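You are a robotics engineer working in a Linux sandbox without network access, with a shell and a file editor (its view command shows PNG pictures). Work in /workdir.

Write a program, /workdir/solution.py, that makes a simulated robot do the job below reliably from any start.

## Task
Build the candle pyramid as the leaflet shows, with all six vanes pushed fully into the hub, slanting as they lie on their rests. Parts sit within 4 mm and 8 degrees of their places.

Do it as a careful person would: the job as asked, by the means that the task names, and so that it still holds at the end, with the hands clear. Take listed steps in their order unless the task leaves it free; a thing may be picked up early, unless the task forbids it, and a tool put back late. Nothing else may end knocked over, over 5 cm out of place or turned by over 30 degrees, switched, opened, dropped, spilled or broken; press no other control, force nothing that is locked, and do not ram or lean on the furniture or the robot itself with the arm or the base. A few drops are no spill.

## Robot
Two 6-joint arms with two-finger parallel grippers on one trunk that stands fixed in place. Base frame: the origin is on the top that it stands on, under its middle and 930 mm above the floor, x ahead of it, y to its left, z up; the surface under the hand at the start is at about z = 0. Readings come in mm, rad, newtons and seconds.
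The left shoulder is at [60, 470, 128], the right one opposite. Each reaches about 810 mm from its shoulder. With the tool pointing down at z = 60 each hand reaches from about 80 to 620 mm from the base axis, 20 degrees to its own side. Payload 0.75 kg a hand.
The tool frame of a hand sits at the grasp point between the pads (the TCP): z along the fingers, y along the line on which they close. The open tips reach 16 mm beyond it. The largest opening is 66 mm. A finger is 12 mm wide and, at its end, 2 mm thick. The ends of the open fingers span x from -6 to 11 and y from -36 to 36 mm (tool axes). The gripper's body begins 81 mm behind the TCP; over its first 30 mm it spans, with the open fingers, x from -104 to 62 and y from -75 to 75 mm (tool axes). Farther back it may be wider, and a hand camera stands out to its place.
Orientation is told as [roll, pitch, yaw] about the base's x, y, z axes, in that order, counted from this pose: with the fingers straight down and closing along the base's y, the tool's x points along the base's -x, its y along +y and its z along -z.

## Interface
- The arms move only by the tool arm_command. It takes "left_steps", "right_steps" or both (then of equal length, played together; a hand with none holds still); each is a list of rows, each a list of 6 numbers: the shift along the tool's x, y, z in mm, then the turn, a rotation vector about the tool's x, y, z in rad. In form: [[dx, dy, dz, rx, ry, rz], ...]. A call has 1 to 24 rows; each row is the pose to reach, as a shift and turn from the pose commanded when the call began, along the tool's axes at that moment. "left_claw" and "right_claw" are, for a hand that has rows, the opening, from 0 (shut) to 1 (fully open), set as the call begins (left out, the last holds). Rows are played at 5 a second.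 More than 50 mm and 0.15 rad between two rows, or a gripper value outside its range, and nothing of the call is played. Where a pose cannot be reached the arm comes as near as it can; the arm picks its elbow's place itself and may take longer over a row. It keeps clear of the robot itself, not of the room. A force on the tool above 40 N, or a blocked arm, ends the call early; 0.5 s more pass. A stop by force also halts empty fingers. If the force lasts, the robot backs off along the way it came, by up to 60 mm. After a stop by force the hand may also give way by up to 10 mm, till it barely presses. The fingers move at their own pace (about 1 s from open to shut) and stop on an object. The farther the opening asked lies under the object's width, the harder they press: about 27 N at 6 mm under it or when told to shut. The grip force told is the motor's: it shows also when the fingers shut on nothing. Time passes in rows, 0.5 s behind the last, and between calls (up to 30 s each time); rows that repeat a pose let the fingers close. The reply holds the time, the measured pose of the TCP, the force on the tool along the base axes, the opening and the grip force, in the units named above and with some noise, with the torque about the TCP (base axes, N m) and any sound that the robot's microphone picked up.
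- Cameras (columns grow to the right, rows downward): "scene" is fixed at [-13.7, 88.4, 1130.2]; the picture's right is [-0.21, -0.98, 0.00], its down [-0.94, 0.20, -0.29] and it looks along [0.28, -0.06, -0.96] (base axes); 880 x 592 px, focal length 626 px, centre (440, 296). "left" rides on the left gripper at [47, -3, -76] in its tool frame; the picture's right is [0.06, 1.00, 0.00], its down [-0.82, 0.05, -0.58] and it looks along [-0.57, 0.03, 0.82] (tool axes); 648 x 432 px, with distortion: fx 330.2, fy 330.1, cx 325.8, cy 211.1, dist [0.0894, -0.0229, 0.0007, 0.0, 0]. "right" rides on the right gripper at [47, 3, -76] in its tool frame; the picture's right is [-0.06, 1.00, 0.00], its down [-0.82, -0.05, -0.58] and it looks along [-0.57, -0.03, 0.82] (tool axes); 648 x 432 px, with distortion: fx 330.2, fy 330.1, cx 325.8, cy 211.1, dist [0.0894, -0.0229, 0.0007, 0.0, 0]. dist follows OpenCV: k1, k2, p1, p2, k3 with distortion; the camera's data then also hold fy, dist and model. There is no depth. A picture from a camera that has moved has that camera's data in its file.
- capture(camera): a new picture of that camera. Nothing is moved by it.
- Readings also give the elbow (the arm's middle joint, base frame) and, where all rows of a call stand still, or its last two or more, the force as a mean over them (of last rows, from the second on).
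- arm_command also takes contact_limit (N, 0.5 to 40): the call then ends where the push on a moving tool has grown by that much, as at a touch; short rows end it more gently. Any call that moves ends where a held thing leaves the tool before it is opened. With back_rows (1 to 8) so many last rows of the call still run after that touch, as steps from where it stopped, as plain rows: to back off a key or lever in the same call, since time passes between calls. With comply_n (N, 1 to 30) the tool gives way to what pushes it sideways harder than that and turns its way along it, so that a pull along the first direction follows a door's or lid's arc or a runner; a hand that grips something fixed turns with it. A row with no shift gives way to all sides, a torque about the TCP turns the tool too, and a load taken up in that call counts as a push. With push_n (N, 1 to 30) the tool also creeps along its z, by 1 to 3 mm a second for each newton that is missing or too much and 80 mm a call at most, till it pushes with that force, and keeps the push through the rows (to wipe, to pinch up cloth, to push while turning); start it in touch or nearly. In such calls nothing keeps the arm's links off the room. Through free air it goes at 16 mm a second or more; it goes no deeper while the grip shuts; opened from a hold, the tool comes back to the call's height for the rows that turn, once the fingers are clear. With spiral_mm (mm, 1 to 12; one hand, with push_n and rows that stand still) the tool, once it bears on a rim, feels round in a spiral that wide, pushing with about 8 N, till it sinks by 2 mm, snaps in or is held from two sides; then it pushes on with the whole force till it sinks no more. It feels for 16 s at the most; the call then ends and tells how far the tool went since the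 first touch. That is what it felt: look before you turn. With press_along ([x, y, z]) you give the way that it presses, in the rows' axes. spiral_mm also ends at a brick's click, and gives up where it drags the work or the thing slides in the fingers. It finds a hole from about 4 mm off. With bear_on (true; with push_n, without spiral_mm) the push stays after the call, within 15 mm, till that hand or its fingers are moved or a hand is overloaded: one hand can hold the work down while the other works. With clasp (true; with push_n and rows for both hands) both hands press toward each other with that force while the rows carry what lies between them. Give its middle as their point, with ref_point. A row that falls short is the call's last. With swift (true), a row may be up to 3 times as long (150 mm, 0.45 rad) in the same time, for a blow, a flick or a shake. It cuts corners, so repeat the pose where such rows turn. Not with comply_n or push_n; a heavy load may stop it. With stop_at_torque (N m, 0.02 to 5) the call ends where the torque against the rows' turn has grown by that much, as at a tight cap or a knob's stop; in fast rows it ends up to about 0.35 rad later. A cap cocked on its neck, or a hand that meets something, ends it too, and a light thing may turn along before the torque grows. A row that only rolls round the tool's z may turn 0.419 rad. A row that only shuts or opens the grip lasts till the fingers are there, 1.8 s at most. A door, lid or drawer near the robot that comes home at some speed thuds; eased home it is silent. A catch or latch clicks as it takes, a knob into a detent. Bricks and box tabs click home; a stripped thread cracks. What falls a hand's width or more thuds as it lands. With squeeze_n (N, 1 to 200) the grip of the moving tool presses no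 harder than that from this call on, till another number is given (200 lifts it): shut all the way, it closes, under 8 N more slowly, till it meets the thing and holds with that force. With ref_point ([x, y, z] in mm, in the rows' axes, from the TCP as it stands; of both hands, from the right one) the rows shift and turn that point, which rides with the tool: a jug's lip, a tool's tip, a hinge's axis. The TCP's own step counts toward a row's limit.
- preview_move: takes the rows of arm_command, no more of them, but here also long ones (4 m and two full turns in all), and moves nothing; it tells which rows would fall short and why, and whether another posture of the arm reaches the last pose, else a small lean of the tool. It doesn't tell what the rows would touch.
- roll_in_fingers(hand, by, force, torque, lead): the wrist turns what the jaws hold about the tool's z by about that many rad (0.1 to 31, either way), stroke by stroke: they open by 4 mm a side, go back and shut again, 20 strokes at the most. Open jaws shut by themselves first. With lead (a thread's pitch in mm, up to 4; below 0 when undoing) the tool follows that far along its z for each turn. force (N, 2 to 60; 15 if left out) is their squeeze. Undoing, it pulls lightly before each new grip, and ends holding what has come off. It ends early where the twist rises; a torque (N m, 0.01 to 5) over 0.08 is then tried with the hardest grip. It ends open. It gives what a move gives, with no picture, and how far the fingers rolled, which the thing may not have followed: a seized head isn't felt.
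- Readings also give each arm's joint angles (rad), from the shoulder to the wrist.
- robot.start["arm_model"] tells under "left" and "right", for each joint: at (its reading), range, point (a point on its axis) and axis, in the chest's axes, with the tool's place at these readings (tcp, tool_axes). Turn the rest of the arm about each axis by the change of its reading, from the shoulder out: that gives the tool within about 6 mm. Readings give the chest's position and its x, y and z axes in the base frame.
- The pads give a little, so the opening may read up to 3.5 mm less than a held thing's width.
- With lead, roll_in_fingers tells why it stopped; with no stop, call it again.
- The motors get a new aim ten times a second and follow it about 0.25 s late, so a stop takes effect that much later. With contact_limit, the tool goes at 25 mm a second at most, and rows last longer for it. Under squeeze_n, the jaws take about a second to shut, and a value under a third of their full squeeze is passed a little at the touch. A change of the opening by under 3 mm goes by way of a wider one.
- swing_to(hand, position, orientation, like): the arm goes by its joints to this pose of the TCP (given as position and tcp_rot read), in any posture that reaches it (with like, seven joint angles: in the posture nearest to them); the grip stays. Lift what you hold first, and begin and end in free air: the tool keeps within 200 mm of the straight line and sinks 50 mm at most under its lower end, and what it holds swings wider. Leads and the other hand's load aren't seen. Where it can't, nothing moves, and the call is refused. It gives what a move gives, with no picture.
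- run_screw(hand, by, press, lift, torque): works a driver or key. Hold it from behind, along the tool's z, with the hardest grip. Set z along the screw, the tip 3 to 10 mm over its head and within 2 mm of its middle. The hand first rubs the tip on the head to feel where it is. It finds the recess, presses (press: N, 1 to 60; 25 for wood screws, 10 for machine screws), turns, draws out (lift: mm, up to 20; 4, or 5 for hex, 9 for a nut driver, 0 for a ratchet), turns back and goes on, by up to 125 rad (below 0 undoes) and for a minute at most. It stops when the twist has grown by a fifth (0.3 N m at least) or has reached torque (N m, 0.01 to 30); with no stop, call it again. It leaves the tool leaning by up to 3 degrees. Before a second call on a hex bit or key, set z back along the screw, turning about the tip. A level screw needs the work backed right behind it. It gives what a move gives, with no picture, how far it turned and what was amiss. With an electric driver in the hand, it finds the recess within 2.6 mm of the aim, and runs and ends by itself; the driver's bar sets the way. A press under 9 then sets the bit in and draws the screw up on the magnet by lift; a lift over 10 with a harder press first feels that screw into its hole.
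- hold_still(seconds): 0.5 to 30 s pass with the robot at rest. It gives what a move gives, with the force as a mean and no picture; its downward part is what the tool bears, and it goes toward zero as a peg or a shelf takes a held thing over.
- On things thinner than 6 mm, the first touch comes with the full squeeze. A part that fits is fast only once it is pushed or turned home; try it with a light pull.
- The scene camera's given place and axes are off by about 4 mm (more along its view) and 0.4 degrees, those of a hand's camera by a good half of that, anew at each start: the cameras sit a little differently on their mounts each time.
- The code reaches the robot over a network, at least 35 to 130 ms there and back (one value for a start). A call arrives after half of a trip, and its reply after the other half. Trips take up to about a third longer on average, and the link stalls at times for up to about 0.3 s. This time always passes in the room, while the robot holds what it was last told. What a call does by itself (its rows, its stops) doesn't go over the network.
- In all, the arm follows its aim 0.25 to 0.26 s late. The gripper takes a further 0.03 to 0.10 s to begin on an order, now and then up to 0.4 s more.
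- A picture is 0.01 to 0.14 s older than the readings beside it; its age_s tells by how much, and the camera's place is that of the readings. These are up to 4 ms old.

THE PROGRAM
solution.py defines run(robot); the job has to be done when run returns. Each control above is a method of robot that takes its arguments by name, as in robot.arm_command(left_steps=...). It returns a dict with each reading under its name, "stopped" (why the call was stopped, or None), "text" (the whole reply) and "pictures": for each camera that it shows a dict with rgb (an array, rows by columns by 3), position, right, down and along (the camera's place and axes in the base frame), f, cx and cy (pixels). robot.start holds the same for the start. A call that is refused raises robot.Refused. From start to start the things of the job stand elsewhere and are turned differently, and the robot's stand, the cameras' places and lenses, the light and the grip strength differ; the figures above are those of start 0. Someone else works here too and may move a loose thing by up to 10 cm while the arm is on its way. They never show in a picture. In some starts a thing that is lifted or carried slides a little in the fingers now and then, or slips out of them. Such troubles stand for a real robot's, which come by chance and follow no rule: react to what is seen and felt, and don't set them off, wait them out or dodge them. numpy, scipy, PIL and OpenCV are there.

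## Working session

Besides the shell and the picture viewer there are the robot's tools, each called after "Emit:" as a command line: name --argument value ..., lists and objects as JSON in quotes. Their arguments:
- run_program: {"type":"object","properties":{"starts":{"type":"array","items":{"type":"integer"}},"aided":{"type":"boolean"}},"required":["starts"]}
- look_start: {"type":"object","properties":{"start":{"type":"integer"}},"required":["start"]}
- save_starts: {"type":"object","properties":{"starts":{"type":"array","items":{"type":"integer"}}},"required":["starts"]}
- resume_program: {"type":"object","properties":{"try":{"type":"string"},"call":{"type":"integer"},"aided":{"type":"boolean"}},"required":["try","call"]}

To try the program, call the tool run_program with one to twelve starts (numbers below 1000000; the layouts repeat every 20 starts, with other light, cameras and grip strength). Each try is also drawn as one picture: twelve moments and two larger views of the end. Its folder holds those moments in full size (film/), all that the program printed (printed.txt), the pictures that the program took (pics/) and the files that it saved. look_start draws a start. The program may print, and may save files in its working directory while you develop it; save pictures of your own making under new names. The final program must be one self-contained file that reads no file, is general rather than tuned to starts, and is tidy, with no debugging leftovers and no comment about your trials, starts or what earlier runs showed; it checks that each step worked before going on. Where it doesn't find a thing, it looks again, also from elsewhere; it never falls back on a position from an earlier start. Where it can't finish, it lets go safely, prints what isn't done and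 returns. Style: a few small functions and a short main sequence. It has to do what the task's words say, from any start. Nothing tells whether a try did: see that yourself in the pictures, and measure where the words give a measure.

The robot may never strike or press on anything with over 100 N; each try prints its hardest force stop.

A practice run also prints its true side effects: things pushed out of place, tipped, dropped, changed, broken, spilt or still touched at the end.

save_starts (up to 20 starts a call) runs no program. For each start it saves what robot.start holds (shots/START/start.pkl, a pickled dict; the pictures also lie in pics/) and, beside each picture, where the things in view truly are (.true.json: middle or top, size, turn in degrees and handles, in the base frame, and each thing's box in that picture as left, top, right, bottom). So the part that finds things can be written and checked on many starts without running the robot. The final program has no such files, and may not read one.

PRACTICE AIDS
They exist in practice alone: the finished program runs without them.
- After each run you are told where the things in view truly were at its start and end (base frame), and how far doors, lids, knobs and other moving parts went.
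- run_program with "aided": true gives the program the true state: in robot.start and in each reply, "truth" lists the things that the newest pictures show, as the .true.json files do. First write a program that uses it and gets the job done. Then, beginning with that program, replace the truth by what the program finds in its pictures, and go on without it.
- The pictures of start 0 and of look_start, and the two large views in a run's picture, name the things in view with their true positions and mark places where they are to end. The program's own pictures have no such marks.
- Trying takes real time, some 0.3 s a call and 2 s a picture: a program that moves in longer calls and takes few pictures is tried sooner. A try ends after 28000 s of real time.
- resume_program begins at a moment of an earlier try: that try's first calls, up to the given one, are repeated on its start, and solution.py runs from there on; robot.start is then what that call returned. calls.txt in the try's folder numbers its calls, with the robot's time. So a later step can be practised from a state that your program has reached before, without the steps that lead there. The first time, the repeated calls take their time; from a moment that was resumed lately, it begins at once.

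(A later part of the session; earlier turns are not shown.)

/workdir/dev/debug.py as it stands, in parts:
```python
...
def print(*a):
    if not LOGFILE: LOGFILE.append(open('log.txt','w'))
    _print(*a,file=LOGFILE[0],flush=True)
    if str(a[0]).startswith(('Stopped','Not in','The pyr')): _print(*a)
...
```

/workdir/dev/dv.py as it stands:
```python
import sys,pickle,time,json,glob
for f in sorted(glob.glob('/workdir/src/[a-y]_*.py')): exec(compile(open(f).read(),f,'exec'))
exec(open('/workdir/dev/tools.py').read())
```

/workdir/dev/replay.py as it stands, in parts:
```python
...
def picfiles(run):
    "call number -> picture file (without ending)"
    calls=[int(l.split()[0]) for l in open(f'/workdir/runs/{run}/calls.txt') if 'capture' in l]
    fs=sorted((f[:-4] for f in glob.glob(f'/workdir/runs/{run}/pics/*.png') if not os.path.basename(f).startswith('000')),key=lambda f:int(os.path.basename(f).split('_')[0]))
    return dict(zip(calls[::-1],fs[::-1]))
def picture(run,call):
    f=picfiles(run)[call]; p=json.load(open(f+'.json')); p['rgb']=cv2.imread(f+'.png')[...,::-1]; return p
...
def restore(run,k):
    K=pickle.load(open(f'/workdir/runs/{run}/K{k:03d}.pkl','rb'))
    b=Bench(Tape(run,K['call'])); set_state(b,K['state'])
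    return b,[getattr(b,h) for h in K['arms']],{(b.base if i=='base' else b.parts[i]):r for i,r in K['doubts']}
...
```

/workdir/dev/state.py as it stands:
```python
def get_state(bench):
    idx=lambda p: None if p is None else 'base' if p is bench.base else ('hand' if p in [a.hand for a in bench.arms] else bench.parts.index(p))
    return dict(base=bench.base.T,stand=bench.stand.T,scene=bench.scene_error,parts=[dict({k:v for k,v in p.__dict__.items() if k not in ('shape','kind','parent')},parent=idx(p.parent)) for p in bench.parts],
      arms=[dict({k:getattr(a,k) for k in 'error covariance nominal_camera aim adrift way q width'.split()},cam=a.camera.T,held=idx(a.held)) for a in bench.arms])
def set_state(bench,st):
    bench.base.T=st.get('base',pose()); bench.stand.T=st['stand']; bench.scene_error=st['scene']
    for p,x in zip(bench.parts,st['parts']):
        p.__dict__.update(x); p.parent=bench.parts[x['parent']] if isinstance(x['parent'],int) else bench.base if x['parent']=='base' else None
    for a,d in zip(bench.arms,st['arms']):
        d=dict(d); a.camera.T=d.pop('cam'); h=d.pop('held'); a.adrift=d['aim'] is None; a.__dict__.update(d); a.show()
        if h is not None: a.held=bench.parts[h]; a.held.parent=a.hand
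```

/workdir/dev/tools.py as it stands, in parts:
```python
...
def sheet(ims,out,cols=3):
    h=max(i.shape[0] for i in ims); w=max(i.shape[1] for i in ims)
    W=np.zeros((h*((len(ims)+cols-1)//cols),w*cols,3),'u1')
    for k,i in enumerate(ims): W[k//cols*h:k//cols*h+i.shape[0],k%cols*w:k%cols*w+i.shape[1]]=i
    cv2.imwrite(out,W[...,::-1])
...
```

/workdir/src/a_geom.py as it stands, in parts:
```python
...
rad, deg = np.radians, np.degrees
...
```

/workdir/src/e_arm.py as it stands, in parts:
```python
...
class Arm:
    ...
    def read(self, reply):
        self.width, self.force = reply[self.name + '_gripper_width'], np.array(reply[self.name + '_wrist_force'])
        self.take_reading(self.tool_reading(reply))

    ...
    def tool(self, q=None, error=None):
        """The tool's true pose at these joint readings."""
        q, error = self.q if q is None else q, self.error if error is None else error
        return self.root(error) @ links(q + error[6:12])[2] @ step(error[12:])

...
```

Emit:
run_program --starts '[80,81,82,83,86,87,88,90,93,94,95,97]'

```text
start 80: the program ran to its end; ended at 835 s after 628 calls; force stops 0; side effects: none; picture: runs/019_start80/film.png
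truly, at the start (base frame, mm): green turntable middle [169.0, 142.0, 77.0], turned 110.0 degrees; carol singer middle [496.0, -117.0, 42.0], turned -167.0 degrees; carol singer middle [321.0, -465.0, 30.0], turned -101.0 degrees; carol singer middle [495.0, -404.0, 42.0], turned -89.0 degrees; turned pillar middle [270.0, 285.0, 81.0], turned -90.0 degrees; turned pillar middle [330.0, 285.0, 81.0], turned -90.0 degrees; turned pillar middle [390.0, 285.0, 81.0], turned -90.0 degrees; turned pillar middle [450.0, 285.0, 81.0], turned -90.0 degrees; roof cross middle [472.0, 155.0, 18.0], turned -45.0 degrees; vane hub middle [476.0, -463.0, 20.0], turned -11.0 degrees; pyramid vane middle [259.0, -245.0, 30.0], turned -91.0 degrees; pyramid vane middle [259.0, -377.0, 30.0], turned -91.0 degrees; pyramid vane middle [329.0, -245.0, 30.0], turned -91.0 degrees; pyramid vane middle [329.0, -377.0, 30.0], turned -91.0 degrees; pyramid vane middle [399.0, -245.0, 30.0], turned -91.0 degrees; pyramid vane middle [399.0, -377.0, 30.0], turned -91.0 degrees
truly, at the end (base frame, mm): green turntable middle [360.0, -60.0, 103.0], turned -137.0 degrees; carol singer middle [352.0, -23.0, 69.0], turned 178.0 degrees; carol singer middle [332.0, -85.0, 69.0], turned -136.0 degrees; carol singer middle [397.0, -71.0, 69.0], turned -92.0 degrees; turned pillar middle [421.0, 0.0, 87.0], turned 165.0 degrees; turned pillar middle [300.0, -120.0, 87.0], turned 165.0 degrees; turned pillar middle [300.0, 0.0, 87.0], turned -165.0 degrees; turned pillar middle [420.0, -120.0, 87.0], turned -61.0 degrees; roof cross middle [360.0, -60.0, 148.0], turned 45.0 degrees; vane hub middle [360.0, -59.0, 186.0], turned 168.0 degrees; pyramid vane middle [404.0, -13.0, 175.0], turned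 46.0 degrees; pyramid vane middle [318.0, -107.0, 176.0], turned -132.0 degrees; pyramid vane middle [423.0, -72.0, 175.0], turned -12.0 degrees; pyramid vane middle [299.0, -45.0, 176.0], turned 166.0 degrees; pyramid vane middle [381.0, -120.0, 175.0], turned -71.0 degrees; pyramid vane middle [342.0, 1.0, 175.0], turned 106.0 degrees
The pyramid is built.

start 81: the program ran to its end; ended at 859 s after 626 calls; force stops 0; side effects: none; picture: runs/019_start81/film.png
truly, at the start (base frame, mm): green turntable middle [132.0, 232.0, 84.0], turned 13.0 degrees; carol singer middle [404.0, -155.0, 42.0], turned -1.0 degrees; carol singer middle [398.0, -212.0, 42.0], turned 38.0 degrees; carol singer middle [399.0, -354.0, 42.0], turned -170.0 degrees; turned pillar middle [220.0, 335.0, 81.0], turned -90.0 degrees; turned pillar middle [280.0, 335.0, 81.0], turned -90.0 degrees; turned pillar middle [340.0, 335.0, 81.0], turned -90.0 degrees; turned pillar middle [400.0, 335.0, 81.0], turned -90.0 degrees; roof cross middle [422.0, 205.0, 18.0], turned -45.0 degrees; vane hub middle [443.0, -413.0, 20.0], turned 38.0 degrees; pyramid vane middle [209.0, -195.0, 30.0], turned -91.0 degrees; pyramid vane middle [209.0, -327.0, 30.0], turned -91.0 degrees; pyramid vane middle [279.0, -195.0, 30.0], turned -91.0 degrees; pyramid vane middle [279.0, -327.0, 30.0], turned -91.0 degrees; pyramid vane middle [349.0, -195.0, 30.0], turned -91.0 degrees; pyramid vane middle [349.0, -327.0, 30.0], turned -91.0 degrees
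truly, at the end (base frame, mm): green turntable middle [310.0, -10.0, 103.0], turned 120.0 degrees; carol singer middle [292.0, 23.0, 69.0], turned 30.0 degrees; carol singer middle [291.0, -43.0, 69.0], turned 6.0 degrees; turned pillar middle [370.0, -70.0, 87.0], turned -15.0 degrees; turned pillar middle [370.0, 50.0, 87.0], turned -75.0 degrees; turned pillar middle [250.0, -71.0, 87.0], turned 165.0 degrees; turned pillar middle [250.0, 50.0, 87.0], turned 180.0 degrees; roof cross middle [310.0, -10.0, 148.0], turned -135.0 degrees; vane hub middle [310.0, -10.0, 186.0], turned 177.0 degrees; pyramid vane middle [346.0, 43.0, 175.0], turned 56.0 degrees; pyramid vane middle [277.0, -64.0, 176.0], turned -122.0 degrees; pyramid vane middle [374.0, -13.0, 175.0], turned -3.0 degrees; pyramid vane middle [247.0, -6.0, 175.0], turned 176.0 degrees; pyramid vane middle [340.0, -66.0, 175.0], turned -62.0 degrees; pyramid vane middle [282.0, 47.0, 175.0], turned 116.0 degrees; long cardboard box middle [340.0, -730.0, 100.0], turned -178.0 degrees
The pyramid is built.

start 82: the program ran to its end; ended at 969 s after 700 calls; force stops 0; side effects: none; picture: runs/019_start82/film.png
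truly, at the start (base frame, mm): green turntable middle [119.0, 195.0, 79.0], turned 88.0 degrees; carol singer middle [447.0, -384.0, 10.0], turned -170.0 degrees; carol singer middle [163.0, -229.0, 42.0], turned 7.0 degrees; carol singer middle [407.0, -155.0, 42.0], turned 147.0 degrees; turned pillar middle [220.0, 385.0, 81.0], turned -90.0 degrees; turned pillar middle [280.0, 385.0, 81.0], turned -90.0 degrees; turned pillar middle [340.0, 385.0, 81.0], turned -90.0 degrees; turned pillar middle [400.0, 385.0, 81.0], turned -90.0 degrees; roof cross middle [422.0, 255.0, 18.0], turned -45.0 degrees; vane hub middle [125.0, -308.0, 20.0], turned -45.0 degrees; pyramid vane middle [209.0, -145.0, 30.0], turned -91.0 degrees; pyramid vane middle [209.0, -277.0, 30.0], turned -91.0 degrees; pyramid vane middle [279.0, -145.0, 30.0], turned -91.0 degrees; pyramid vane middle [279.0, -277.0, 30.0], turned -91.0 degrees; pyramid vane middle [349.0, -145.0, 30.0], turned -91.0 degrees; pyramid vane middle [349.0, -277.0, 30.0], turned -91.0 degrees
truly, at the end (base frame, mm): green turntable middle [310.0, 40.0, 103.0], turned 9.0 degrees; carol singer middle [296.0, 5.0, 69.0], turned -83.0 degrees; carol singer middle [347.0, 46.0, 69.0], turned -73.0 degrees; carol singer middle [286.0, 70.0, 69.0], turned -145.0 degrees; turned pillar middle [370.0, -20.0, 87.0], turned 0.0 degrees; turned pillar middle [370.0, 100.0, 87.0], turned -166.0 degrees; turned pillar middle [250.0, -20.0, 87.0], turned 165.0 degrees; turned pillar middle [250.0, 100.0, 87.0], turned 165.0 degrees; roof cross middle [310.0, 40.0, 148.0], turned -45.0 degrees; vane hub middle [310.0, 40.0, 186.0], turned 109.0 degrees; pyramid vane middle [353.0, 88.0, 175.0], turned 48.0 degrees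; pyramid vane middle [268.0, -7.0, 176.0], turned -132.0 degrees; pyramid vane middle [373.0, 29.0, 175.0], turned -11.0 degrees; pyramid vane middle [248.0, 54.0, 175.0], turned 167.0 degrees; pyramid vane middle [331.0, -19.0, 176.0], turned -71.0 degrees; pyramid vane middle [291.0, 101.0, 175.0], turned 107.0 degrees
The pyramid is built.

start 83: the program ran to its end; ended at 1024 s after 725 calls; force stops 0; side effects: none; picture: runs/019_start83/film.png
truly, at the start (base frame, mm): green turntable middle [115.0, 219.0, 79.0], turned 13.0 degrees; carol singer middle [146.0, 86.0, 30.0], turned 136.0 degrees; carol singer middle [386.0, -128.0, 22.0], turned 86.0 degrees; carol singer middle [444.0, -58.0, 42.0], turned 84.0 degrees; turned pillar middle [220.0, 385.0, 81.0], turned -90.0 degrees; turned pillar middle [280.0, 385.0, 81.0], turned -90.0 degrees; turned pillar middle [340.0, 385.0, 81.0], turned -90.0 degrees; turned pillar middle [400.0, 385.0, 81.0], turned -90.0 degrees; roof cross middle [422.0, 255.0, 18.0], turned -45.0 degrees; vane hub middle [447.0, -366.0, 20.0], turned 15.0 degrees; pyramid vane middle [209.0, -145.0, 30.0], turned -91.0 degrees; pyramid vane middle [209.0, -277.0, 30.0], turned -91.0 degrees; pyramid vane middle [279.0, -145.0, 30.0], turned -91.0 degrees; pyramid vane middle [279.0, -277.0, 30.0], turned -91.0 degrees; pyramid vane middle [349.0, -145.0, 30.0], turned -90.0 degrees; pyramid vane middle [349.0, -277.0, 30.0], turned -91.0 degrees
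truly, at the end (base frame, mm): green turntable middle [311.0, 40.0, 103.0], turned 135.0 degrees; carol singer middle [284.0, 66.0, 69.0], turned 168.0 degrees; carol singer middle [301.0, 3.0, 69.0], turned -90.0 degrees; turned pillar middle [370.0, -20.0, 87.0], turned -15.0 degrees; turned pillar middle [371.0, 100.0, 87.0], turned -86.0 degrees; turned pillar middle [250.0, -20.0, 87.0], turned 165.0 degrees; turned pillar middle [250.0, 100.0, 87.0], turned 148.0 degrees; roof cross middle [311.0, 40.0, 148.0], turned -45.0 degrees; vane hub middle [310.0, 40.0, 186.0], turned 118.0 degrees; pyramid vane middle [345.0, 93.0, 175.0], turned 56.0 degrees; pyramid vane middle [247.0, 44.0, 175.0], turned 176.0 degrees; pyramid vane middle [340.0, -17.0, 175.0], turned -62.0 degrees; pyramid vane middle [282.0, 96.0, 175.0], turned 117.0 degrees; pyramid vane middle [277.0, -15.0, 175.0], turned -120.0 degrees; pyramid vane middle [374.0, 36.0, 175.0], turned -4.0 degrees; long cardboard box middle [340.0, -680.0, 100.0], turned -178.0 degrees
Stopped: the vane step could not be finished
Not in place: 1 x vane

start 86: the program ran to its end; ended at 886 s after 677 calls; force stops 0; side effects: none; picture: runs/019_start86/film.png
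truly, at the start (base frame, mm): green turntable middle [146.0, 93.0, 77.0], turned 134.0 degrees; carol singer middle [501.0, 28.0, 42.0], turned 123.0 degrees; carol singer middle [457.0, -153.0, 42.0], turned 80.0 degrees; carol singer middle [229.0, -78.0, 42.0], turned -88.0 degrees; turned pillar middle [270.0, 335.0, 81.0], turned -90.0 degrees; turned pillar middle [330.0, 335.0, 81.0], turned -90.0 degrees; turned pillar middle [390.0, 335.0, 81.0], turned -90.0 degrees; turned pillar middle [450.0, 335.0, 81.0], turned -90.0 degrees; roof cross middle [472.0, 205.0, 18.0], turned -45.0 degrees; vane hub middle [468.0, -361.0, 32.0], turned 30.0 degrees; pyramid vane middle [259.0, -195.0, 30.0], turned -91.0 degrees; pyramid vane middle [259.0, -327.0, 30.0], turned -91.0 degrees; pyramid vane middle [329.0, -195.0, 30.0], turned -91.0 degrees; pyramid vane middle [329.0, -327.0, 30.0], turned -91.0 degrees; pyramid vane middle [399.0, -195.0, 30.0], turned -91.0 degrees; pyramid vane middle [399.0, -327.0, 30.0], turned -91.0 degrees
truly, at the end (base frame, mm): green turntable middle [361.0, -10.0, 103.0], turned 110.0 degrees; carol singer middle [347.0, 25.0, 69.0], turned 83.0 degrees; carol singer middle [336.0, -39.0, 69.0], turned 112.0 degrees; carol singer middle [399.0, -17.0, 69.0], turned -142.0 degrees; turned pillar middle [420.0, -70.0, 87.0], turned -31.0 degrees; turned pillar middle [420.0, 50.0, 87.0], turned -60.0 degrees; turned pillar middle [300.0, -70.0, 87.0], turned 165.0 degrees; turned pillar middle [300.0, 50.0, 87.0], turned -165.0 degrees; roof cross middle [361.0, -10.0, 148.0], turned -135.0 degrees; vane hub middle [361.0, -10.0, 186.0], turned 173.0 degrees; pyramid vane middle [400.0, 40.0, 175.0], turned 52.0 degrees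; pyramid vane middle [323.0, -61.0, 176.0], turned -127.0 degrees; pyramid vane middle [424.0, -18.0, 175.0], turned -7.0 degrees; pyramid vane middle [298.0, -1.0, 176.0], turned 171.0 degrees; pyramid vane middle [386.0, -68.0, 175.0], turned -66.0 degrees; pyramid vane middle [337.0, 49.0, 175.0], turned 111.0 degrees
The pyramid is built.

start 87: the program ran to its end; ended at 863 s after 663 calls; force stops 0; side effects: none; picture: runs/019_start87/film.png
truly, at the start (base frame, mm): green turntable middle [290.0, 145.0, 94.0], turned -90.0 degrees; carol singer middle [454.0, -225.0, 42.0], turned 60.0 degrees; carol singer middle [546.0, -248.0, 22.0], turned -90.0 degrees; carol singer middle [465.0, -291.0, 42.0], turned -139.0 degrees; turned pillar middle [270.0, 285.0, 81.0], turned -90.0 degrees; turned pillar middle [330.0, 285.0, 81.0], turned -90.0 degrees; turned pillar middle [390.0, 285.0, 81.0], turned -90.0 degrees; turned pillar middle [450.0, 285.0, 81.0], turned -90.0 degrees; roof cross middle [472.0, 155.0, 18.0], turned -45.0 degrees; vane hub middle [493.0, -476.0, 20.0], turned -100.0 degrees; pyramid vane middle [259.0, -245.0, 30.0], turned -91.0 degrees; pyramid vane middle [259.0, -377.0, 30.0], turned -91.0 degrees; pyramid vane middle [329.0, -245.0, 30.0], turned -91.0 degrees; pyramid vane middle [329.0, -377.0, 30.0], turned -91.0 degrees; pyramid vane middle [399.0, -245.0, 30.0], turned -91.0 degrees; pyramid vane middle [399.0, -377.0, 30.0], turned -91.0 degrees
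truly, at the end (base frame, mm): green turntable middle [360.0, -60.0, 103.0], turned -121.0 degrees; carol singer middle [341.0, -93.0, 69.0], turned -130.0 degrees; carol singer middle [398.0, -61.0, 69.0], turned -155.0 degrees; turned pillar middle [420.0, 0.0, 87.0], turned 164.0 degrees; turned pillar middle [300.0, -120.0, 87.0], turned 165.0 degrees; turned pillar middle [300.0, 0.0, 87.0], turned -165.0 degrees; turned pillar middle [420.0, -120.0, 87.0], turned -61.0 degrees; roof cross middle [361.0, -60.0, 148.0], turned 45.0 degrees; vane hub middle [360.0, -60.0, 186.0], turned 46.0 degrees; pyramid vane middle [406.0, -15.0, 175.0], turned 45.0 degrees; pyramid vane middle [316.0, -105.0, 176.0], turned -134.0 degrees; pyramid vane middle [422.0, -76.0, 175.0], turned -15.0 degrees; pyramid vane middle [299.0, -43.0, 176.0], turned 164.0 degrees; pyramid vane middle [377.0, -121.0, 175.0], turned -75.0 degrees; pyramid vane middle [344.0, 1.0, 175.0], turned 104.0 degrees; long cardboard box middle [390.0, -780.0, 100.0], turned -178.0 degrees
The pyramid is built.

start 88: the program ran to its end; ended at 971 s after 672 calls; force stops 0; side effects: none; picture: runs/019_start88/film.png
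truly, at the start (base frame, mm): green turntable middle [136.0, 279.0, 77.0], turned 134.0 degrees; carol singer middle [414.0, -161.0, 42.0], turned 109.0 degrees; carol singer middle [115.0, -278.0, 10.0], turned 92.0 degrees; carol singer middle [383.0, -212.0, 22.0], turned 90.0 degrees; turned pillar middle [220.0, 385.0, 81.0], turned -90.0 degrees; turned pillar middle [280.0, 385.0, 81.0], turned -90.0 degrees; turned pillar middle [340.0, 385.0, 81.0], turned -90.0 degrees; turned pillar middle [400.0, 385.0, 81.0], turned -90.0 degrees; roof cross middle [422.0, 255.0, 18.0], turned -45.0 degrees; vane hub middle [454.0, -351.0, 27.0], turned -165.0 degrees; pyramid vane middle [209.0, -145.0, 30.0], turned -91.0 degrees; pyramid vane middle [209.0, -277.0, 30.0], turned -91.0 degrees; pyramid vane middle [279.0, -145.0, 30.0], turned -91.0 degrees; pyramid vane middle [279.0, -277.0, 30.0], turned -91.0 degrees; pyramid vane middle [349.0, -145.0, 30.0], turned -91.0 degrees; pyramid vane middle [349.0, -277.0, 30.0], turned -91.0 degrees
truly, at the end (base frame, mm): green turntable middle [310.0, 40.0, 103.0], turned -131.0 degrees; carol singer middle [298.0, 76.0, 69.0], turned 174.0 degrees; carol singer middle [285.0, 11.0, 69.0], turned -63.0 degrees; carol singer middle [348.0, 32.0, 69.0], turned 30.0 degrees; turned pillar middle [370.0, -20.0, 87.0], turned -1.0 degrees; turned pillar middle [371.0, 100.0, 87.0], turned -165.0 degrees; turned pillar middle [250.0, -20.0, 87.0], turned 165.0 degrees; turned pillar middle [250.0, 100.0, 87.0], turned 163.0 degrees; roof cross middle [310.0, 40.0, 148.0], turned -45.0 degrees; vane hub middle [310.0, 40.0, 186.0], turned -5.0 degrees; pyramid vane middle [348.0, 91.0, 173.0], turned 53.0 degrees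; pyramid vane middle [274.0, -12.0, 177.0], turned -125.0 degrees; pyramid vane middle [374.0, 34.0, 174.0], turned -6.0 degrees; pyramid vane middle [247.0, 47.0, 176.0], turned 173.0 degrees; pyramid vane middle [338.0, -17.0, 176.0], turned -63.0 degrees; pyramid vane middle [285.0, 99.0, 174.0], turned 113.0 degrees
The pyramid is built.

start 90: the program ran to its end; ended at 213 s after 110 calls; force stops 0; side effects: none; picture: runs/019_start90/film.png
truly, at the start (base frame, mm): green turntable middle [204.0, 236.0, 84.0], turned -90.0 degrees; carol singer middle [160.0, -168.0, 30.0], turned -38.0 degrees; carol singer middle [492.0, -427.0, 10.0], turned 0.0 degrees; carol singer middle [164.0, -377.0, 10.0], turned 92.0 degrees; turned pillar middle [270.0, 335.0, 81.0], turned -90.0 degrees; turned pillar middle [330.0, 335.0, 81.0], turned -90.0 degrees; turned pillar middle [390.0, 335.0, 81.0], turned -90.0 degrees; turned pillar middle [450.0, 335.0, 81.0], turned -90.0 degrees; roof cross middle [472.0, 205.0, 18.0], turned -45.0 degrees; vane hub middle [490.0, -335.0, 32.0], turned -90.0 degrees; pyramid vane middle [259.0, -195.0, 30.0], turned -91.0 degrees; pyramid vane middle [259.0, -327.0, 30.0], turned -91.0 degrees; pyramid vane middle [329.0, -195.0, 30.0], turned -91.0 degrees; pyramid vane middle [329.0, -327.0, 30.0], turned -91.0 degrees; pyramid vane middle [399.0, -195.0, 30.0], turned -91.0 degrees; pyramid vane middle [399.0, -327.0, 30.0], turned -91.0 degrees
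truly, at the end (base frame, mm): green turntable middle [220.0, 88.0, 38.0], turned 90.0 degrees; carol singer middle [160.0, -168.0, 30.0], turned -38.0 degrees; carol singer middle [492.0, -427.0, 10.0], turned 0.0 degrees; carol singer middle [164.0, -377.0, 10.0], turned 92.0 degrees; turned pillar middle [270.0, 335.0, 81.0], turned -90.0 degrees; turned pillar middle [327.0, 338.0, 82.0], turned -91.0 degrees; turned pillar middle [390.0, 335.0, 81.0], turned -89.0 degrees; turned pillar middle [450.0, 335.0, 81.0], turned -90.0 degrees; roof cross middle [472.0, 205.0, 18.0], turned -45.0 degrees; vane hub middle [490.0, -335.0, 32.0], turned -90.0 degrees; pyramid vane middle [259.0, -195.0, 30.0], turned -91.0 degrees; pyramid vane middle [259.0, -327.0, 30.0], turned -91.0 degrees; pyramid vane middle [329.0, -195.0, 30.0], turned -91.0 degrees; pyramid vane middle [329.0, -327.0, 30.0], turned -91.0 degrees; pyramid vane middle [399.0, -195.0, 30.0], turned -91.0 degrees; pyramid vane middle [399.0, -327.0, 30.0], turned -91.0 degrees
Stopped: the turntable step could not be finished
Not in place: 1 x turntable, 1 x hub, 3 x singer, 4 x pillar, 1 x cross, 6 x vane

start 93: the program ran to its end; ended at 860 s after 622 calls; force stops 0; side effects: none; picture: runs/019_start93/film.png
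truly, at the start (base frame, mm): green turntable middle [156.0, 221.0, 77.0], turned 116.0 degrees; carol singer middle [508.0, 15.0, 42.0], turned 16.0 degrees; carol singer middle [506.0, -433.0, 10.0], turned 5.0 degrees; carol singer middle [220.0, -99.0, 42.0], turned 98.0 degrees; turned pillar middle [270.0, 335.0, 81.0], turned -90.0 degrees; turned pillar middle [330.0, 335.0, 81.0], turned -90.0 degrees; turned pillar middle [390.0, 335.0, 81.0], turned -90.0 degrees; turned pillar middle [450.0, 335.0, 81.0], turned -90.0 degrees; roof cross middle [472.0, 205.0, 18.0], turned -45.0 degrees; vane hub middle [490.0, -335.0, 32.0], turned -90.0 degrees; pyramid vane middle [259.0, -195.0, 30.0], turned -91.0 degrees; pyramid vane middle [259.0, -327.0, 30.0], turned -91.0 degrees; pyramid vane middle [329.0, -195.0, 30.0], turned -91.0 degrees; pyramid vane middle [329.0, -327.0, 30.0], turned -91.0 degrees; pyramid vane middle [399.0, -195.0, 30.0], turned -91.0 degrees; pyramid vane middle [399.0, -327.0, 30.0], turned -91.0 degrees
truly, at the end (base frame, mm): green turntable middle [360.0, -10.0, 103.0], turned -124.0 degrees; carol singer middle [398.0, -12.0, 69.0], turned -18.0 degrees; carol singer middle [339.0, -42.0, 69.0], turned 128.0 degrees; turned pillar middle [420.0, 50.0, 87.0], turned -60.0 degrees; turned pillar middle [300.0, -70.0, 87.0], turned 165.0 degrees; turned pillar middle [300.0, 50.0, 87.0], turned -165.0 degrees; roof cross middle [360.0, -10.0, 148.0], turned -135.0 degrees; vane hub middle [361.0, -10.0, 186.0], turned 52.0 degrees; pyramid vane middle [401.0, 39.0, 175.0], turned 50.0 degrees; pyramid vane middle [322.0, -60.0, 176.0], turned -128.0 degrees; pyramid vane middle [423.0, -20.0, 175.0], turned -9.0 degrees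; pyramid vane middle [298.0, 1.0, 176.0], turned 170.0 degrees; pyramid vane middle [385.0, -68.0, 175.0], turned -68.0 degrees; pyramid vane middle [338.0, 50.0, 175.0], turned 110.0 degrees; long cardboard box middle [390.0, -730.0, 100.0], turned -178.0 degrees; spare bar lamp middle [178.0, 717.0, 11.0], turned -172.0 degrees
The pyramid is built.

start 94: the program ran to its end; ended at 976 s after 738 calls; force stops 0; side effects: none; picture: runs/019_start94/film.png
truly, at the start (base frame, mm): green turntable middle [141.0, 178.0, 84.0], turned 95.0 degrees; carol singer middle [496.0, -239.0, 22.0], turned -90.0 degrees; carol singer middle [142.0, -201.0, 30.0], turned 10.0 degrees; carol singer middle [496.0, -292.0, 22.0], turned 90.0 degrees; turned pillar middle [220.0, 285.0, 81.0], turned -90.0 degrees; turned pillar middle [280.0, 285.0, 81.0], turned -90.0 degrees; turned pillar middle [340.0, 285.0, 81.0], turned -90.0 degrees; turned pillar middle [400.0, 285.0, 81.0], turned -90.0 degrees; roof cross middle [422.0, 155.0, 18.0], turned -45.0 degrees; vane hub middle [421.0, -468.0, 20.0], turned 41.0 degrees; pyramid vane middle [209.0, -245.0, 30.0], turned -91.0 degrees; pyramid vane middle [209.0, -377.0, 30.0], turned -91.0 degrees; pyramid vane middle [279.0, -245.0, 30.0], turned -91.0 degrees; pyramid vane middle [279.0, -377.0, 30.0], turned -91.0 degrees; pyramid vane middle [349.0, -245.0, 30.0], turned -91.0 degrees; pyramid vane middle [349.0, -377.0, 30.0], turned -91.0 degrees
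truly, at the end (base frame, mm): green turntable middle [310.0, -60.0, 103.0], turned -139.0 degrees; carol singer middle [303.0, -22.0, 69.0], turned -99.0 degrees; carol singer middle [282.0, -85.0, 69.0], turned 49.0 degrees; carol singer middle [347.0, -72.0, 69.0], turned 98.0 degrees; turned pillar middle [371.0, -120.0, 87.0], turned 165.0 degrees; turned pillar middle [370.0, 0.0, 87.0], turned -180.0 degrees; turned pillar middle [250.0, -120.0, 87.0], turned 165.0 degrees; turned pillar middle [250.0, 0.0, 87.0], turned -165.0 degrees; roof cross middle [311.0, -60.0, 148.0], turned -135.0 degrees; vane hub middle [311.0, -59.0, 186.0], turned -135.0 degrees; pyramid vane middle [357.0, -15.0, 175.0], turned 43.0 degrees; pyramid vane middle [265.0, -103.0, 176.0], turned -136.0 degrees; pyramid vane middle [372.0, -76.0, 175.0], turned -15.0 degrees; pyramid vane middle [250.0, -41.0, 176.0], turned 163.0 degrees; pyramid vane middle [328.0, -121.0, 175.0], turned -74.0 degrees; pyramid vane middle [296.0, 2.0, 175.0], turned 103.0 degrees
The pyramid is built.

start 95: the program ran to its end; ended at 1005 s after 713 calls; force stops 0; side effects: none; picture: runs/019_start95/film.png
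truly, at the start (base frame, mm): green turntable middle [131.0, 141.0, 79.0], turned -7.0 degrees; carol singer middle [496.0, -288.0, 22.0], turned -90.0 degrees; carol singer middle [168.0, -85.0, 42.0], turned 52.0 degrees; carol singer middle [116.0, -282.0, 30.0], turned 30.0 degrees; turned pillar middle [220.0, 285.0, 81.0], turned -90.0 degrees; turned pillar middle [280.0, 285.0, 81.0], turned -90.0 degrees; turned pillar middle [340.0, 285.0, 81.0], turned -90.0 degrees; turned pillar middle [400.0, 285.0, 81.0], turned -90.0 degrees; roof cross middle [422.0, 155.0, 18.0], turned -45.0 degrees; vane hub middle [266.0, -478.0, 20.0], turned -170.0 degrees; pyramid vane middle [209.0, -245.0, 30.0], turned -91.0 degrees; pyramid vane middle [209.0, -377.0, 30.0], turned -91.0 degrees; pyramid vane middle [279.0, -245.0, 30.0], turned -91.0 degrees; pyramid vane middle [279.0, -377.0, 30.0], turned -91.0 degrees; pyramid vane middle [349.0, -245.0, 30.0], turned -91.0 degrees; pyramid vane middle [349.0, -377.0, 30.0], turned -91.0 degrees
truly, at the end (base frame, mm): green turntable middle [310.0, -60.0, 103.0], turned -14.0 degrees; carol singer middle [347.0, -69.0, 69.0], turned 9.0 degrees; carol singer middle [300.0, -23.0, 69.0], turned 82.0 degrees; carol singer middle [284.0, -87.0, 69.0], turned 78.0 degrees; turned pillar middle [370.0, -120.0, 87.0], turned 165.0 degrees; turned pillar middle [370.0, 0.0, 87.0], turned -75.0 degrees; turned pillar middle [250.0, -120.0, 87.0], turned 164.0 degrees; turned pillar middle [250.0, 0.0, 87.0], turned -166.0 degrees; roof cross middle [310.0, -60.0, 148.0], turned 45.0 degrees; vane hub middle [311.0, -60.0, 186.0], turned 50.0 degrees; pyramid vane middle [352.0, -12.0, 175.0], turned 49.0 degrees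; pyramid vane middle [270.0, -108.0, 176.0], turned -130.0 degrees; pyramid vane middle [374.0, -71.0, 175.0], turned -10.0 degrees; pyramid vane middle [249.0, -48.0, 176.0], turned 169.0 degrees; pyramid vane middle [334.0, -119.0, 175.0], turned -68.0 degrees; pyramid vane middle [290.0, 1.0, 175.0], turned 108.0 degrees
The pyramid is built.

start 97: the program ran to its end; ended at 949 s after 740 calls; force stops 0; side effects: none; picture: runs/019_start97/film.png
truly, at the start (base frame, mm): green turntable middle [240.0, 245.0, 94.0], turned -90.0 degrees; carol singer middle [442.0, -8.0, 42.0], turned -49.0 degrees; carol singer middle [260.0, -384.0, 30.0], turned -173.0 degrees; carol singer middle [402.0, -212.0, 42.0], turned 157.0 degrees; turned pillar middle [220.0, 385.0, 81.0], turned -90.0 degrees; turned pillar middle [280.0, 385.0, 81.0], turned -90.0 degrees; turned pillar middle [340.0, 385.0, 81.0], turned -90.0 degrees; turned pillar middle [400.0, 385.0, 81.0], turned -90.0 degrees; roof cross middle [422.0, 255.0, 18.0], turned -45.0 degrees; vane hub middle [133.0, -205.0, 20.0], turned -20.0 degrees; pyramid vane middle [209.0, -145.0, 30.0], turned -91.0 degrees; pyramid vane middle [209.0, -277.0, 30.0], turned -91.0 degrees; pyramid vane middle [279.0, -145.0, 30.0], turned -91.0 degrees; pyramid vane middle [279.0, -277.0, 30.0], turned -91.0 degrees; pyramid vane middle [349.0, -145.0, 30.0], turned -91.0 degrees; pyramid vane middle [349.0, -277.0, 30.0], turned -91.0 degrees
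truly, at the end (base frame, mm): green turntable middle [310.0, 40.0, 103.0], turned -115.0 degrees; carol singer middle [348.0, 43.0, 69.0], turned -76.0 degrees; carol singer middle [289.0, 71.0, 69.0], turned -62.0 degrees; carol singer middle [294.0, 6.0, 69.0], turned -139.0 degrees; turned pillar middle [371.0, -20.0, 87.0], turned -15.0 degrees; turned pillar middle [370.0, 100.0, 87.0], turned -90.0 degrees; turned pillar middle [250.0, -20.0, 87.0], turned 165.0 degrees; turned pillar middle [250.0, 100.0, 87.0], turned 180.0 degrees; roof cross middle [311.0, 40.0, 148.0], turned -135.0 degrees; vane hub middle [310.0, 40.0, 186.0], turned -3.0 degrees; pyramid vane middle [338.0, -17.0, 175.0], turned -65.0 degrees; pyramid vane middle [282.0, 97.0, 175.0], turned 116.0 degrees; pyramid vane middle [275.0, -14.0, 175.0], turned -123.0 degrees; pyramid vane middle [345.0, 93.0, 176.0], turned 57.0 degrees; pyramid vane middle [246.0, 44.0, 175.0], turned 176.0 degrees; pyramid vane middle [374.0, 36.0, 176.0], turned -4.0 degrees
The pyramid is built.
```

```bash
cd /workdir; for s in 80 81 82 83 86 87 88 93 94 95 97; do W=230 dev/ev.sh 019_start$s | grep -E "^(####|van|pre)|<[a-rt-z]|<sta|!" | grep -v "^rot.*<swing left -\?[0-9]>$" | sed -E 's/raz90.lean20.dn //; s/ c[0-9]+ t[0-9]+//; s/( T-?[01]\.[0-9])+/ T/g' | tr '\n' ';' | cut -c1-1300; echo; done; W=300 dev/ev.sh 019_start90
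```

```text
#### 019_start80;van10: g6.9 > 10.2 3.2 -0.3 T;van11: g6.6 > 10.5 2.7 -0.5 T;van12: g6.7 > 11.6 7.5 0.2 T;van13: g6.7 > 11.1 6.3 0.0 T F4.0 T;van14: g6.8 > 9.6 1.8 -0.0 T;van15: g6.6 > 9.1 0.7 T <The pyramid is built.>;

#### 019_start81;van10: g7.0 > 9.7 1.5 -0.3 T;van11: g6.9 > 11.3 7.2 1.8 1.3 0.2 T;van12: g6.9 > 11.2 7.3 -0.2 T;van13: g6.8 > 12.0 11.4 > 10.1 3.7 0.4 T;van14: g6.8 > 11.4 7.0 0.4 T;van15: raz90/lean15/dn g7.0 > 10.3 2.5 0.2 T <The pyramid is built.>;

#### 019_start82;tur0: <holes tur 7.9> laz57/lean33/dn g4.9 > 2.3 0.3 T;sin3: raz-46/lean35/dn g18.5 > 2.8 1.2 1.0! 0.5 T;van10: g6.6 > 13.1 10.0 7.5 1.3 -0.3 F1.3;pre10: F1.4 g0.0 T;van11: g6.7 > 11.2 7.6 1.5 -0.5 T;van12: g7.1 <no way to put the vane in as it is held>;van12: <staging aside> raz7/lean18/dn g7.0 > 10.7 3.2 -0.8 T;van13: g6.7 > 10.8 9.7 2.2 -0.1 T;van14: g6.7 > 11.7 7.7 2.0 0.2 T T2.1 T;van15: g6.6 > 9.8 2.2 -0.2 T <The pyramid is built.>;

#### 019_start83;sin2: raz-4/lean16/up g18.7 > 9.3 <no way to put the singer in as it is held>;cro9: laz-135/lean40/dn g24.9 > 34.3 24.5 14.5 10.8! 6.9 1.1 0.6 T;van10: g6.9 > 10.3 2.3 -0.2 T;van11: g6.9 > 11.5 7.6 3.5 -0.0 T;van12: g6.7 > 12.3 10.8 <the vane was not seen in front of its hole>;van12: > 12.7 12.0 > 12.2 11.6 <holes hub 59.5> <the vane was not seen in front of its hole>;van12: > 10.6 5.2 -0.3 T F0.9 T;van11: rNONE <staging 16 cpu3.8> lNONE <no grasp for the vane>;van13: g6.9 > 11.9 7.1 -0.1 T;van14: g6.5 > 10.3 2.5 -0.3 T;van15: g6.8 > 10.6 3.5 0.3 T;van11: rNONE <staging 16 cpu3.2> lNONE <no grasp for the vane>;van11: rNONE <staging 16 cpu3.4> lNONE <no grasp for the vane>;van11: rNONE <staging 16 cpu3.5> lNONE <no grasp for the vane>;van11: rNONE <staging 16 cpu3.6> lNONE <no grasp for the vane>;van11: rNONE <staging 16 cpu3.7>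 lNONE <no grasp for the vane>;van11: rNONE <staging 16 cpu3.9> lNONE <no grasp for the vane>;van11: rNONE <staging 16 cpu4.2> lNONE <no grasp for the vane>;van11: rNONE <staging 16 cpu4.3> lNONE <no grasp for the vane>;van11: rNONE <staging 16 cpu4.5> lNONE <no grasp for the vane>;van11: rNONE <staging 16 cpu4.6> lNONE <no grasp for the vane>;van11: rNONE <staging 16 cpu4.8> lNONE <no grasp for the vane> <Stopped: the vane step could not b

#### 019_start86;van10: g7.0 > 11.0 7.4 0.2 T;van11: g7.2 > 11.7 8.8 2.4 0.2 T;van12: g7.1 > 13.2 10.4 6.0 1.6 0.1 T;van13: g7.5 > 12.0 10.1 4.2 1.1 0.7 T;van14: g6.9 > 12.9 12.6 > 11.9 9.4 2.6 0.1 T;van15: g6.8 > 10.6 4.1 0.0 T <The pyramid is built.>;

#### 019_start87;tur0: laz1/lean35/dn g5.1 > 12.6! > 0.2 T;sin2: <holes tur 14.8> lNONE <staging 16 cpu10.8> raz-1/lean1/dn g18.6 raz118/lean40/up g18.6 > 4.0 0.5 T;van10: g6.9 > 10.8 7.2 1.2 -0.2 T;van11: g6.8 > 11.8 8.1 1.9 -0.0 T;van12: g7.3 > 12.1 9.4 2.9 -0.1 T;van13: g6.6 > 10.7 3.6 0.2 T;van14: g6.9 > 11.3 7.8 3.3 0.7 T;van15: g6.9 > 12.8 10.0 7.2 6.1 5.1 1.6 0.4 T <The pyramid is built.>;

#### 019_start88;sin2: lNONE <staging 16 cpu10.1> raz0/lean15/dn g18.4 raz-120/lean36/up g18.5 > 9.4! > 9.4 > 4.8 0.3 T;hub1: raz149/lean35/dn g0.1 <the fingers shut to 0.1 mm on the hub>;van10: g6.6 > 8.8 4.9 0.4 T;van11: g6.3 > 11.2 6.8 -0.1 T;van12: g6.8 > 11.4 7.3 -0.0 T;van13: g6.8 > 10.2 4.1 -0.0 T;van14: g6.8 > 11.5 8.5 8.2 0.4 T;van15: g6.6 > 10.2 2.9 0.0 T <The pyramid is built.>;

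#### 019_start93;van10: g6.8 > 9.9 3.7 1.1 0.1 T;van11: g7.0 > 11.2 8.1 3.5 0.0 T;van12: g6.7 > 11.3 8.8 3.5 0.3 T;van13: g6.8 > 12.0 9.4 3.2 0.1 T;van14: g7.1 > 9.9 2.6 0.2 T;van15: g6.8 > 10.6 4.8 0.2 T <The pyramid is built.>;

#### 019_start94;tur0: <holes tur 55.7> laz-150/lean10/dn g5.2 > 6.9 0.2 T;sin2: raz179/lean25/dn <staging 16 cpu10.9> raz179/lean15/dn g18.7 raz119/lean46/up g18.6 > 8.3 5.4 1.1 1.4 1.0 0.6 T;sin3: lNONE <staging 16 cpu10.9> raz180/lean15/dn g18.6 raz89/lean36/up g18.7 > 8.6 5.2 0.8 T;van10: g7.0 > 9.9 2.2 -0.1 T;van11: g7.0 > 10.8 6.4 -0.0 T;van12: g7.1 > 12.7 9.8 3.7 -0.1 T;van13: g7.7 > 12.8 9.7 4.1 0.2 T;van14: g7.7 > 12.7 9.8 3.6 1.8 -0.4 T;van15: raz144/lean36/dn g9.7 > 14.5 > 15.8 > 17.1 > 16.7 > 14.8 > 15.8 > 14.0 <the vane does not go into its hole>;van15: > 10.8 7.7 0.2 T T2.0 T <The pyramid is built.>;

#### 019_start95;sin2: lNONE <staging 16 cpu11.0> raz180/lean16/dn g18.6 raz120/lean47/up g18.6 > 4.7 0.5 T;pil6: laz-105/lean35/dn g18.3 <the pillar was not seen in front of its hole>;pil6: <the pillar was not seen in front of its hole>;pil6: <the pillar was not seen in front of its hole>;pil6: <staging aside> <no place to lay the pillar down>;pil6: <the pillar was not seen in front of its hole>;pil6: <the pillar was not seen in front of its hole>;pil6: <staging aside> <no place to lay the pillar down>;cro9: laz45/lean25/dn <the cross is not as it was seen>;van10: g6.6 > 10.8 4.5 -0.0 T;van11: g6.6 > 9.4 2.9 -0.1 T;van12: g6.9 > 9.4 1.6 0.1 T;van13: g6.8 > 10.6 4.8 1.1 0.3 T;van14: g7.1 > 13.8! > 10.9 7.6 2.6 0.7 T;van15: raz152/lean33/dn g9.5 > 13.3 13.1 > 13.9 > 12.8 9.9 2.5 -0.0 T <The pyramid is built.>;

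#### 019_start97;van10: g6.8 > 11.2 7.7 6.2 0.2 T;van11: g6.9 > 12.6 12.6 > 13.2 10.0 7.4 2.9 0.2 T;van12: g6.9 > 12.6 11.9 > 13.6 > 12.8 12.4 > 13.2 12.7 > 12.8 12.0 > 11.2 8.7 2.4 1.4 0.8 T;van13: g6.8 > 12.6 12.3 > 11.5 8.7 2.8 -0.3 T;van14: g6.5 > 12.9 10.1 5.4 0.8 T;van15: g6.7 > 10.0 3.7 2.7 0.1 T F4.9 T;

#### 019_start90

tur0 c35 t52: laz-170/lean10/dn g5.2 <the turntable left the fingers>
tur0 c47 t83: !48 stopped in row 13 (left hand): the held thing left the tool; the command <the left arm was stopped: stopped in row 13 (left >
tur0 c49 t88: idF idF <the turntable is not where it was seen>
tur0 c57 t104: idF idF <the turntable is not where it was seen>
tur0 c65 t124: idF idF <the turntable is not where it was seen>
tur0 c72 t137: idF idF <the turntable is not where it was seen>
tur0 c80 t153: idF idF <the turntable is not where it was seen>
tur0 c87 t167: idF idF <the turntable is not where it was seen>
tur0 c94 t180: idF idF <the turntable is not where it was seen>
tur0 c101 t194: idF idF <the turntable is not where it was seen> <Stopped: the turntable step could not be finished> <Not in place: 1 x turntable, 1 x hub, 3 x singer, >
```

View /workdir/runs/019_start90/film.png

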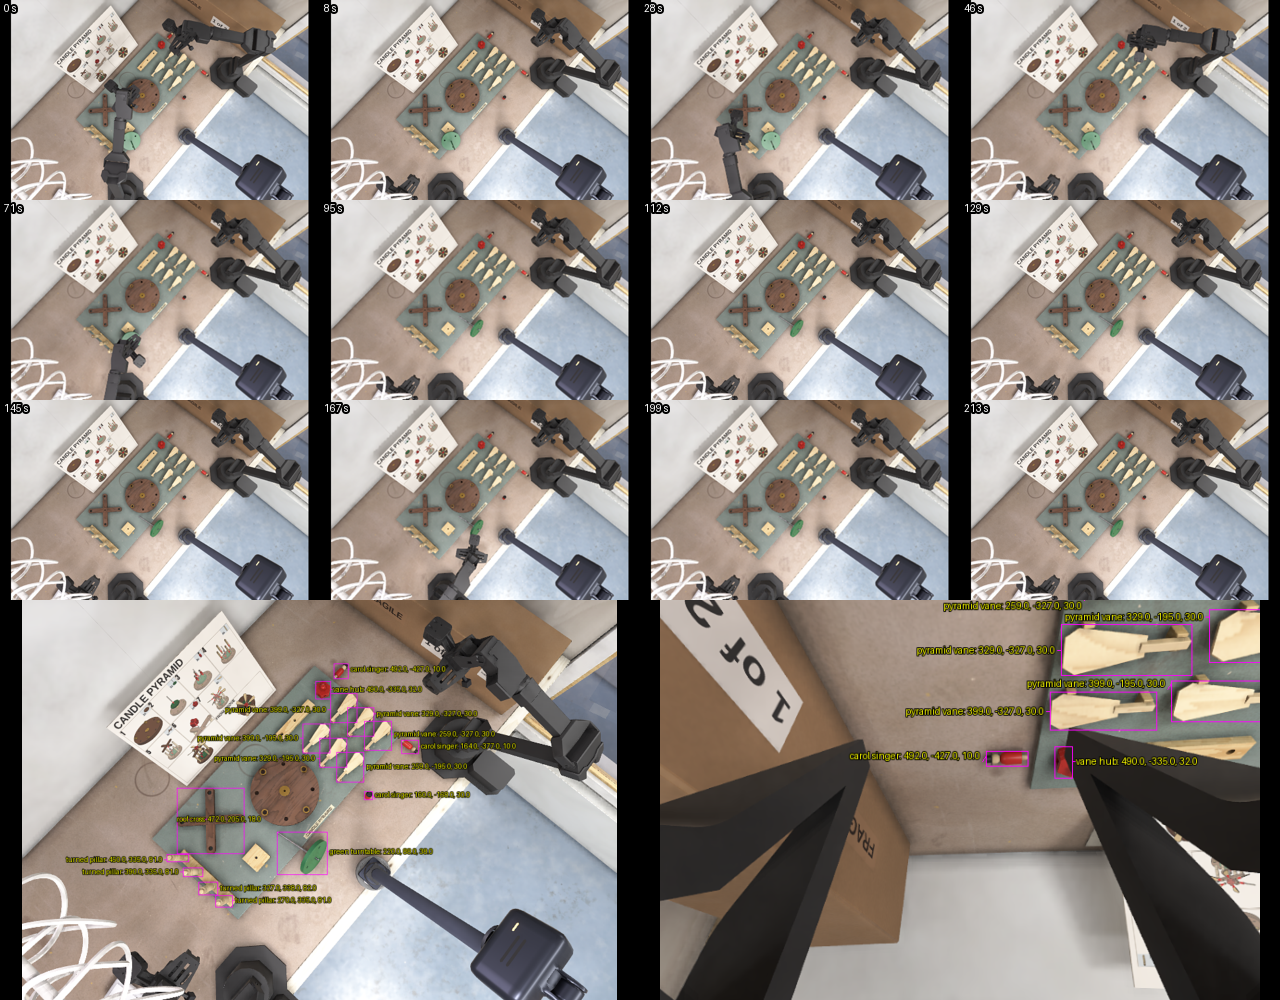

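```bash
cd /workdir; sed -n 12,40p runs/019_start90/log.txt | cut -c1-250; sed -n 35,50p runs/019_start90/calls.txt | cut -c1-160; ls runs/019_start90/film runs/019_start90/*.jpg | tr '\n' ' ' | cut -c1-700
```

```text
 look11 c37 t55 l 0.7mm 0.17d marks 0.90/347 base 0.99 cpu0.2
 identify turntable True [-122.5  244.5   13.3] tilt25.3 yaw148.0 cpu0.8
 judged turntable False short -11.2 aside 273.7 turned 25.3
 grasp turntable left [-122.5  244.6   13.2] tilt25.3 yaw148.0 az-170 lean10 dn cost 0.9 cpu2.4
 look12 c40 t67 l 0.9mm 0.14d marks 0.92/366 base 0.99 | turntable 0.74/566 d0.4,0.3 [-122.4  244.8   12.9] tilt25.2 yaw147.9 cpu0.3
  gripped 5.2
Setback: the turntable left the fingers
== state before turntable 0 call 47 t83
  ! call 48 arm_command stopped in row 13 (left hand): the held thing left the tool; the commanded pose is now the measured one ['stopped in row 13 (left hand): the held thing left the tool; the commanded pose is now the measured one']
Setback: the left arm was stopped: stopped in row 13 (left hand): the held thing left the tool; the commanded pose is now the measured one
== state before turntable 0 call 49 t88
 look13 c55 t101 l 0.4mm 0.17d marks 0.79/418 base 0.99 cpu0.1
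 identify turntable False [-178.1   91.5   60.6] tilt111.1 yaw-0.1 cpu0.2
 look14 c57 t104 l 2.0mm 0.13d marks 0.76/269 base 1.00 cpu0.1
 identify turntable False [-180.    90.5   61.4] tilt108.8 yaw0.3 cpu0.3
Setback: the turntable is not where it was seen
== state before turntable 0 call 57 t104
 look15 c63 t118 l 0.3mm 0.14d marks 0.79/410 base 0.99 cpu0.2
 identify turntable False [-178.    91.5   60.6] tilt111.0 yaw-0.1 cpu0.1
 look16 c65 t124 l 1.1mm 0.29d marks 0.77/153 base 0.69 cpu0.1
 identify turntable False [-179.8   92.7   55.4] tilt87.7 yaw-122.9 cpu0.5
Setback: the turntable is not where it was seen
== state before turntable 0 call 65 t124
 look17 c70 t134 l 0.2mm 0.16d marks 0.86/445 base 0.99 cpu0.1
 identify turntable False [-179.4   90.6   60.6] tilt109.3 yaw-0.3 cpu0.2
 look18 c72 t137 l 1.6mm 0.09d marks 0.65/273 base 0.84 cpu0.1
 identify turntable False [-180.4   90.5   61. ] tilt108.8 yaw-0.1 cpu0.3
Setback: the turntable is not where it was seen
== state before turntable 0 call 72 t137
35 51.5 s arm_command
36 54.9 s arm_command
37 55.0 s capture
38 64.0 s arm_command
39 66.6 s arm_command
40 66.7 s capture
41 68.5 s arm_command
42 70.7 s arm_command
43 71.9 s arm_command
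44 73.1 s arm_command
45 74.9 s arm_command
46 79.9 s arm_command
47 82.8 s arm_command
48 86.0 s arm_command
49 87.5 s hold_still
50 88.4 s swing_to
runs/019_start90/L001.jpg runs/019_start90/L002.jpg runs/019_start90/L003.jpg runs/019_start90/L004.jpg runs/019_start90/L005.jpg runs/019_start90/L006.jpg runs/019_start90/L007.jpg runs/019_start90/L008.jpg runs/019_start90/L009.jpg runs/019_start90/L010.jpg runs/019_start90/L011.jpg runs/019_start90/L012.jpg runs/019_start90/L013.jpg runs/019_start90/L014.jpg runs/019_start90/L015.jpg runs/019_start90/L016.jpg runs/019_start90/L017.jpg runs/019_start90/L018.jpg runs/019_start90/L019.jpg runs/019_start90/L020.jpg runs/019_start90/L021.jpg runs/019_start90/L022.jpg runs/019_start90/L023.jpg runs/019_start90/L024.jpg runs/019_start90/L025.jpg runs/019_start90/L026.jpg runs/019_start90/L027.jp
```

```bash
cd /workdir; ls runs/019_start90/film/ | tr '\n' ' '; cat > /tmp/z2.py <<'E'
exec(open('/workdir/dev/replay.py').read())
run='019_start90'
ims=[cv2.imread(f'runs/{run}/L{k:03d}.jpg')[...,::-1] for k in (12,13,14)]
ims.append(picture(run,[c for c in picfiles(run) if 50<c<55][0])['rgb'][170:602,100:748])
sheet(ims,'/tmp/z.png',2)
L=pickle.load(open(f'runs/{run}/log.pkl','rb'))['follow']
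b,arms,d=restore(run,12); a=b.left
for e in L:
    if 60<e[1]<90 and e[0]=='left':
        T=a.tool(e[5]); print('%.0f'%e[1],T[:3,3].round(),deg(e[5]).round(),e[8],e[9],len(e[3]))
E
OMP_NUM_THREADS=1 python3 /tmp/z2.py
```

```text
00_0s.png 01_8s.png 02_28s.png 03_46s.png 04_71s.png 05_95s.png 06_112s.png 07_129s.png 08_145s.png 09_167s.png 10_199s.png 11_213s.png 67 [-163.  249.  178.] [-53. -15. 116. -11.  81. 130.] [ 3.6 -6.7  2.3] None 32
71 [-170.  247.  137.] [-54. -13. 122. -11.  73. 130.] [ 0.3 -0.1  3.4] None 8
72 [-172.  246.  124.] [-55. -12. 124. -11.  71. 130.] [1.7 0.9 3.9] None 3
75 [-180.  247.  155.] [-56. -15. 121. -11.  77. 127.] [-0.1  0.9 -5.6] turntable 5
```

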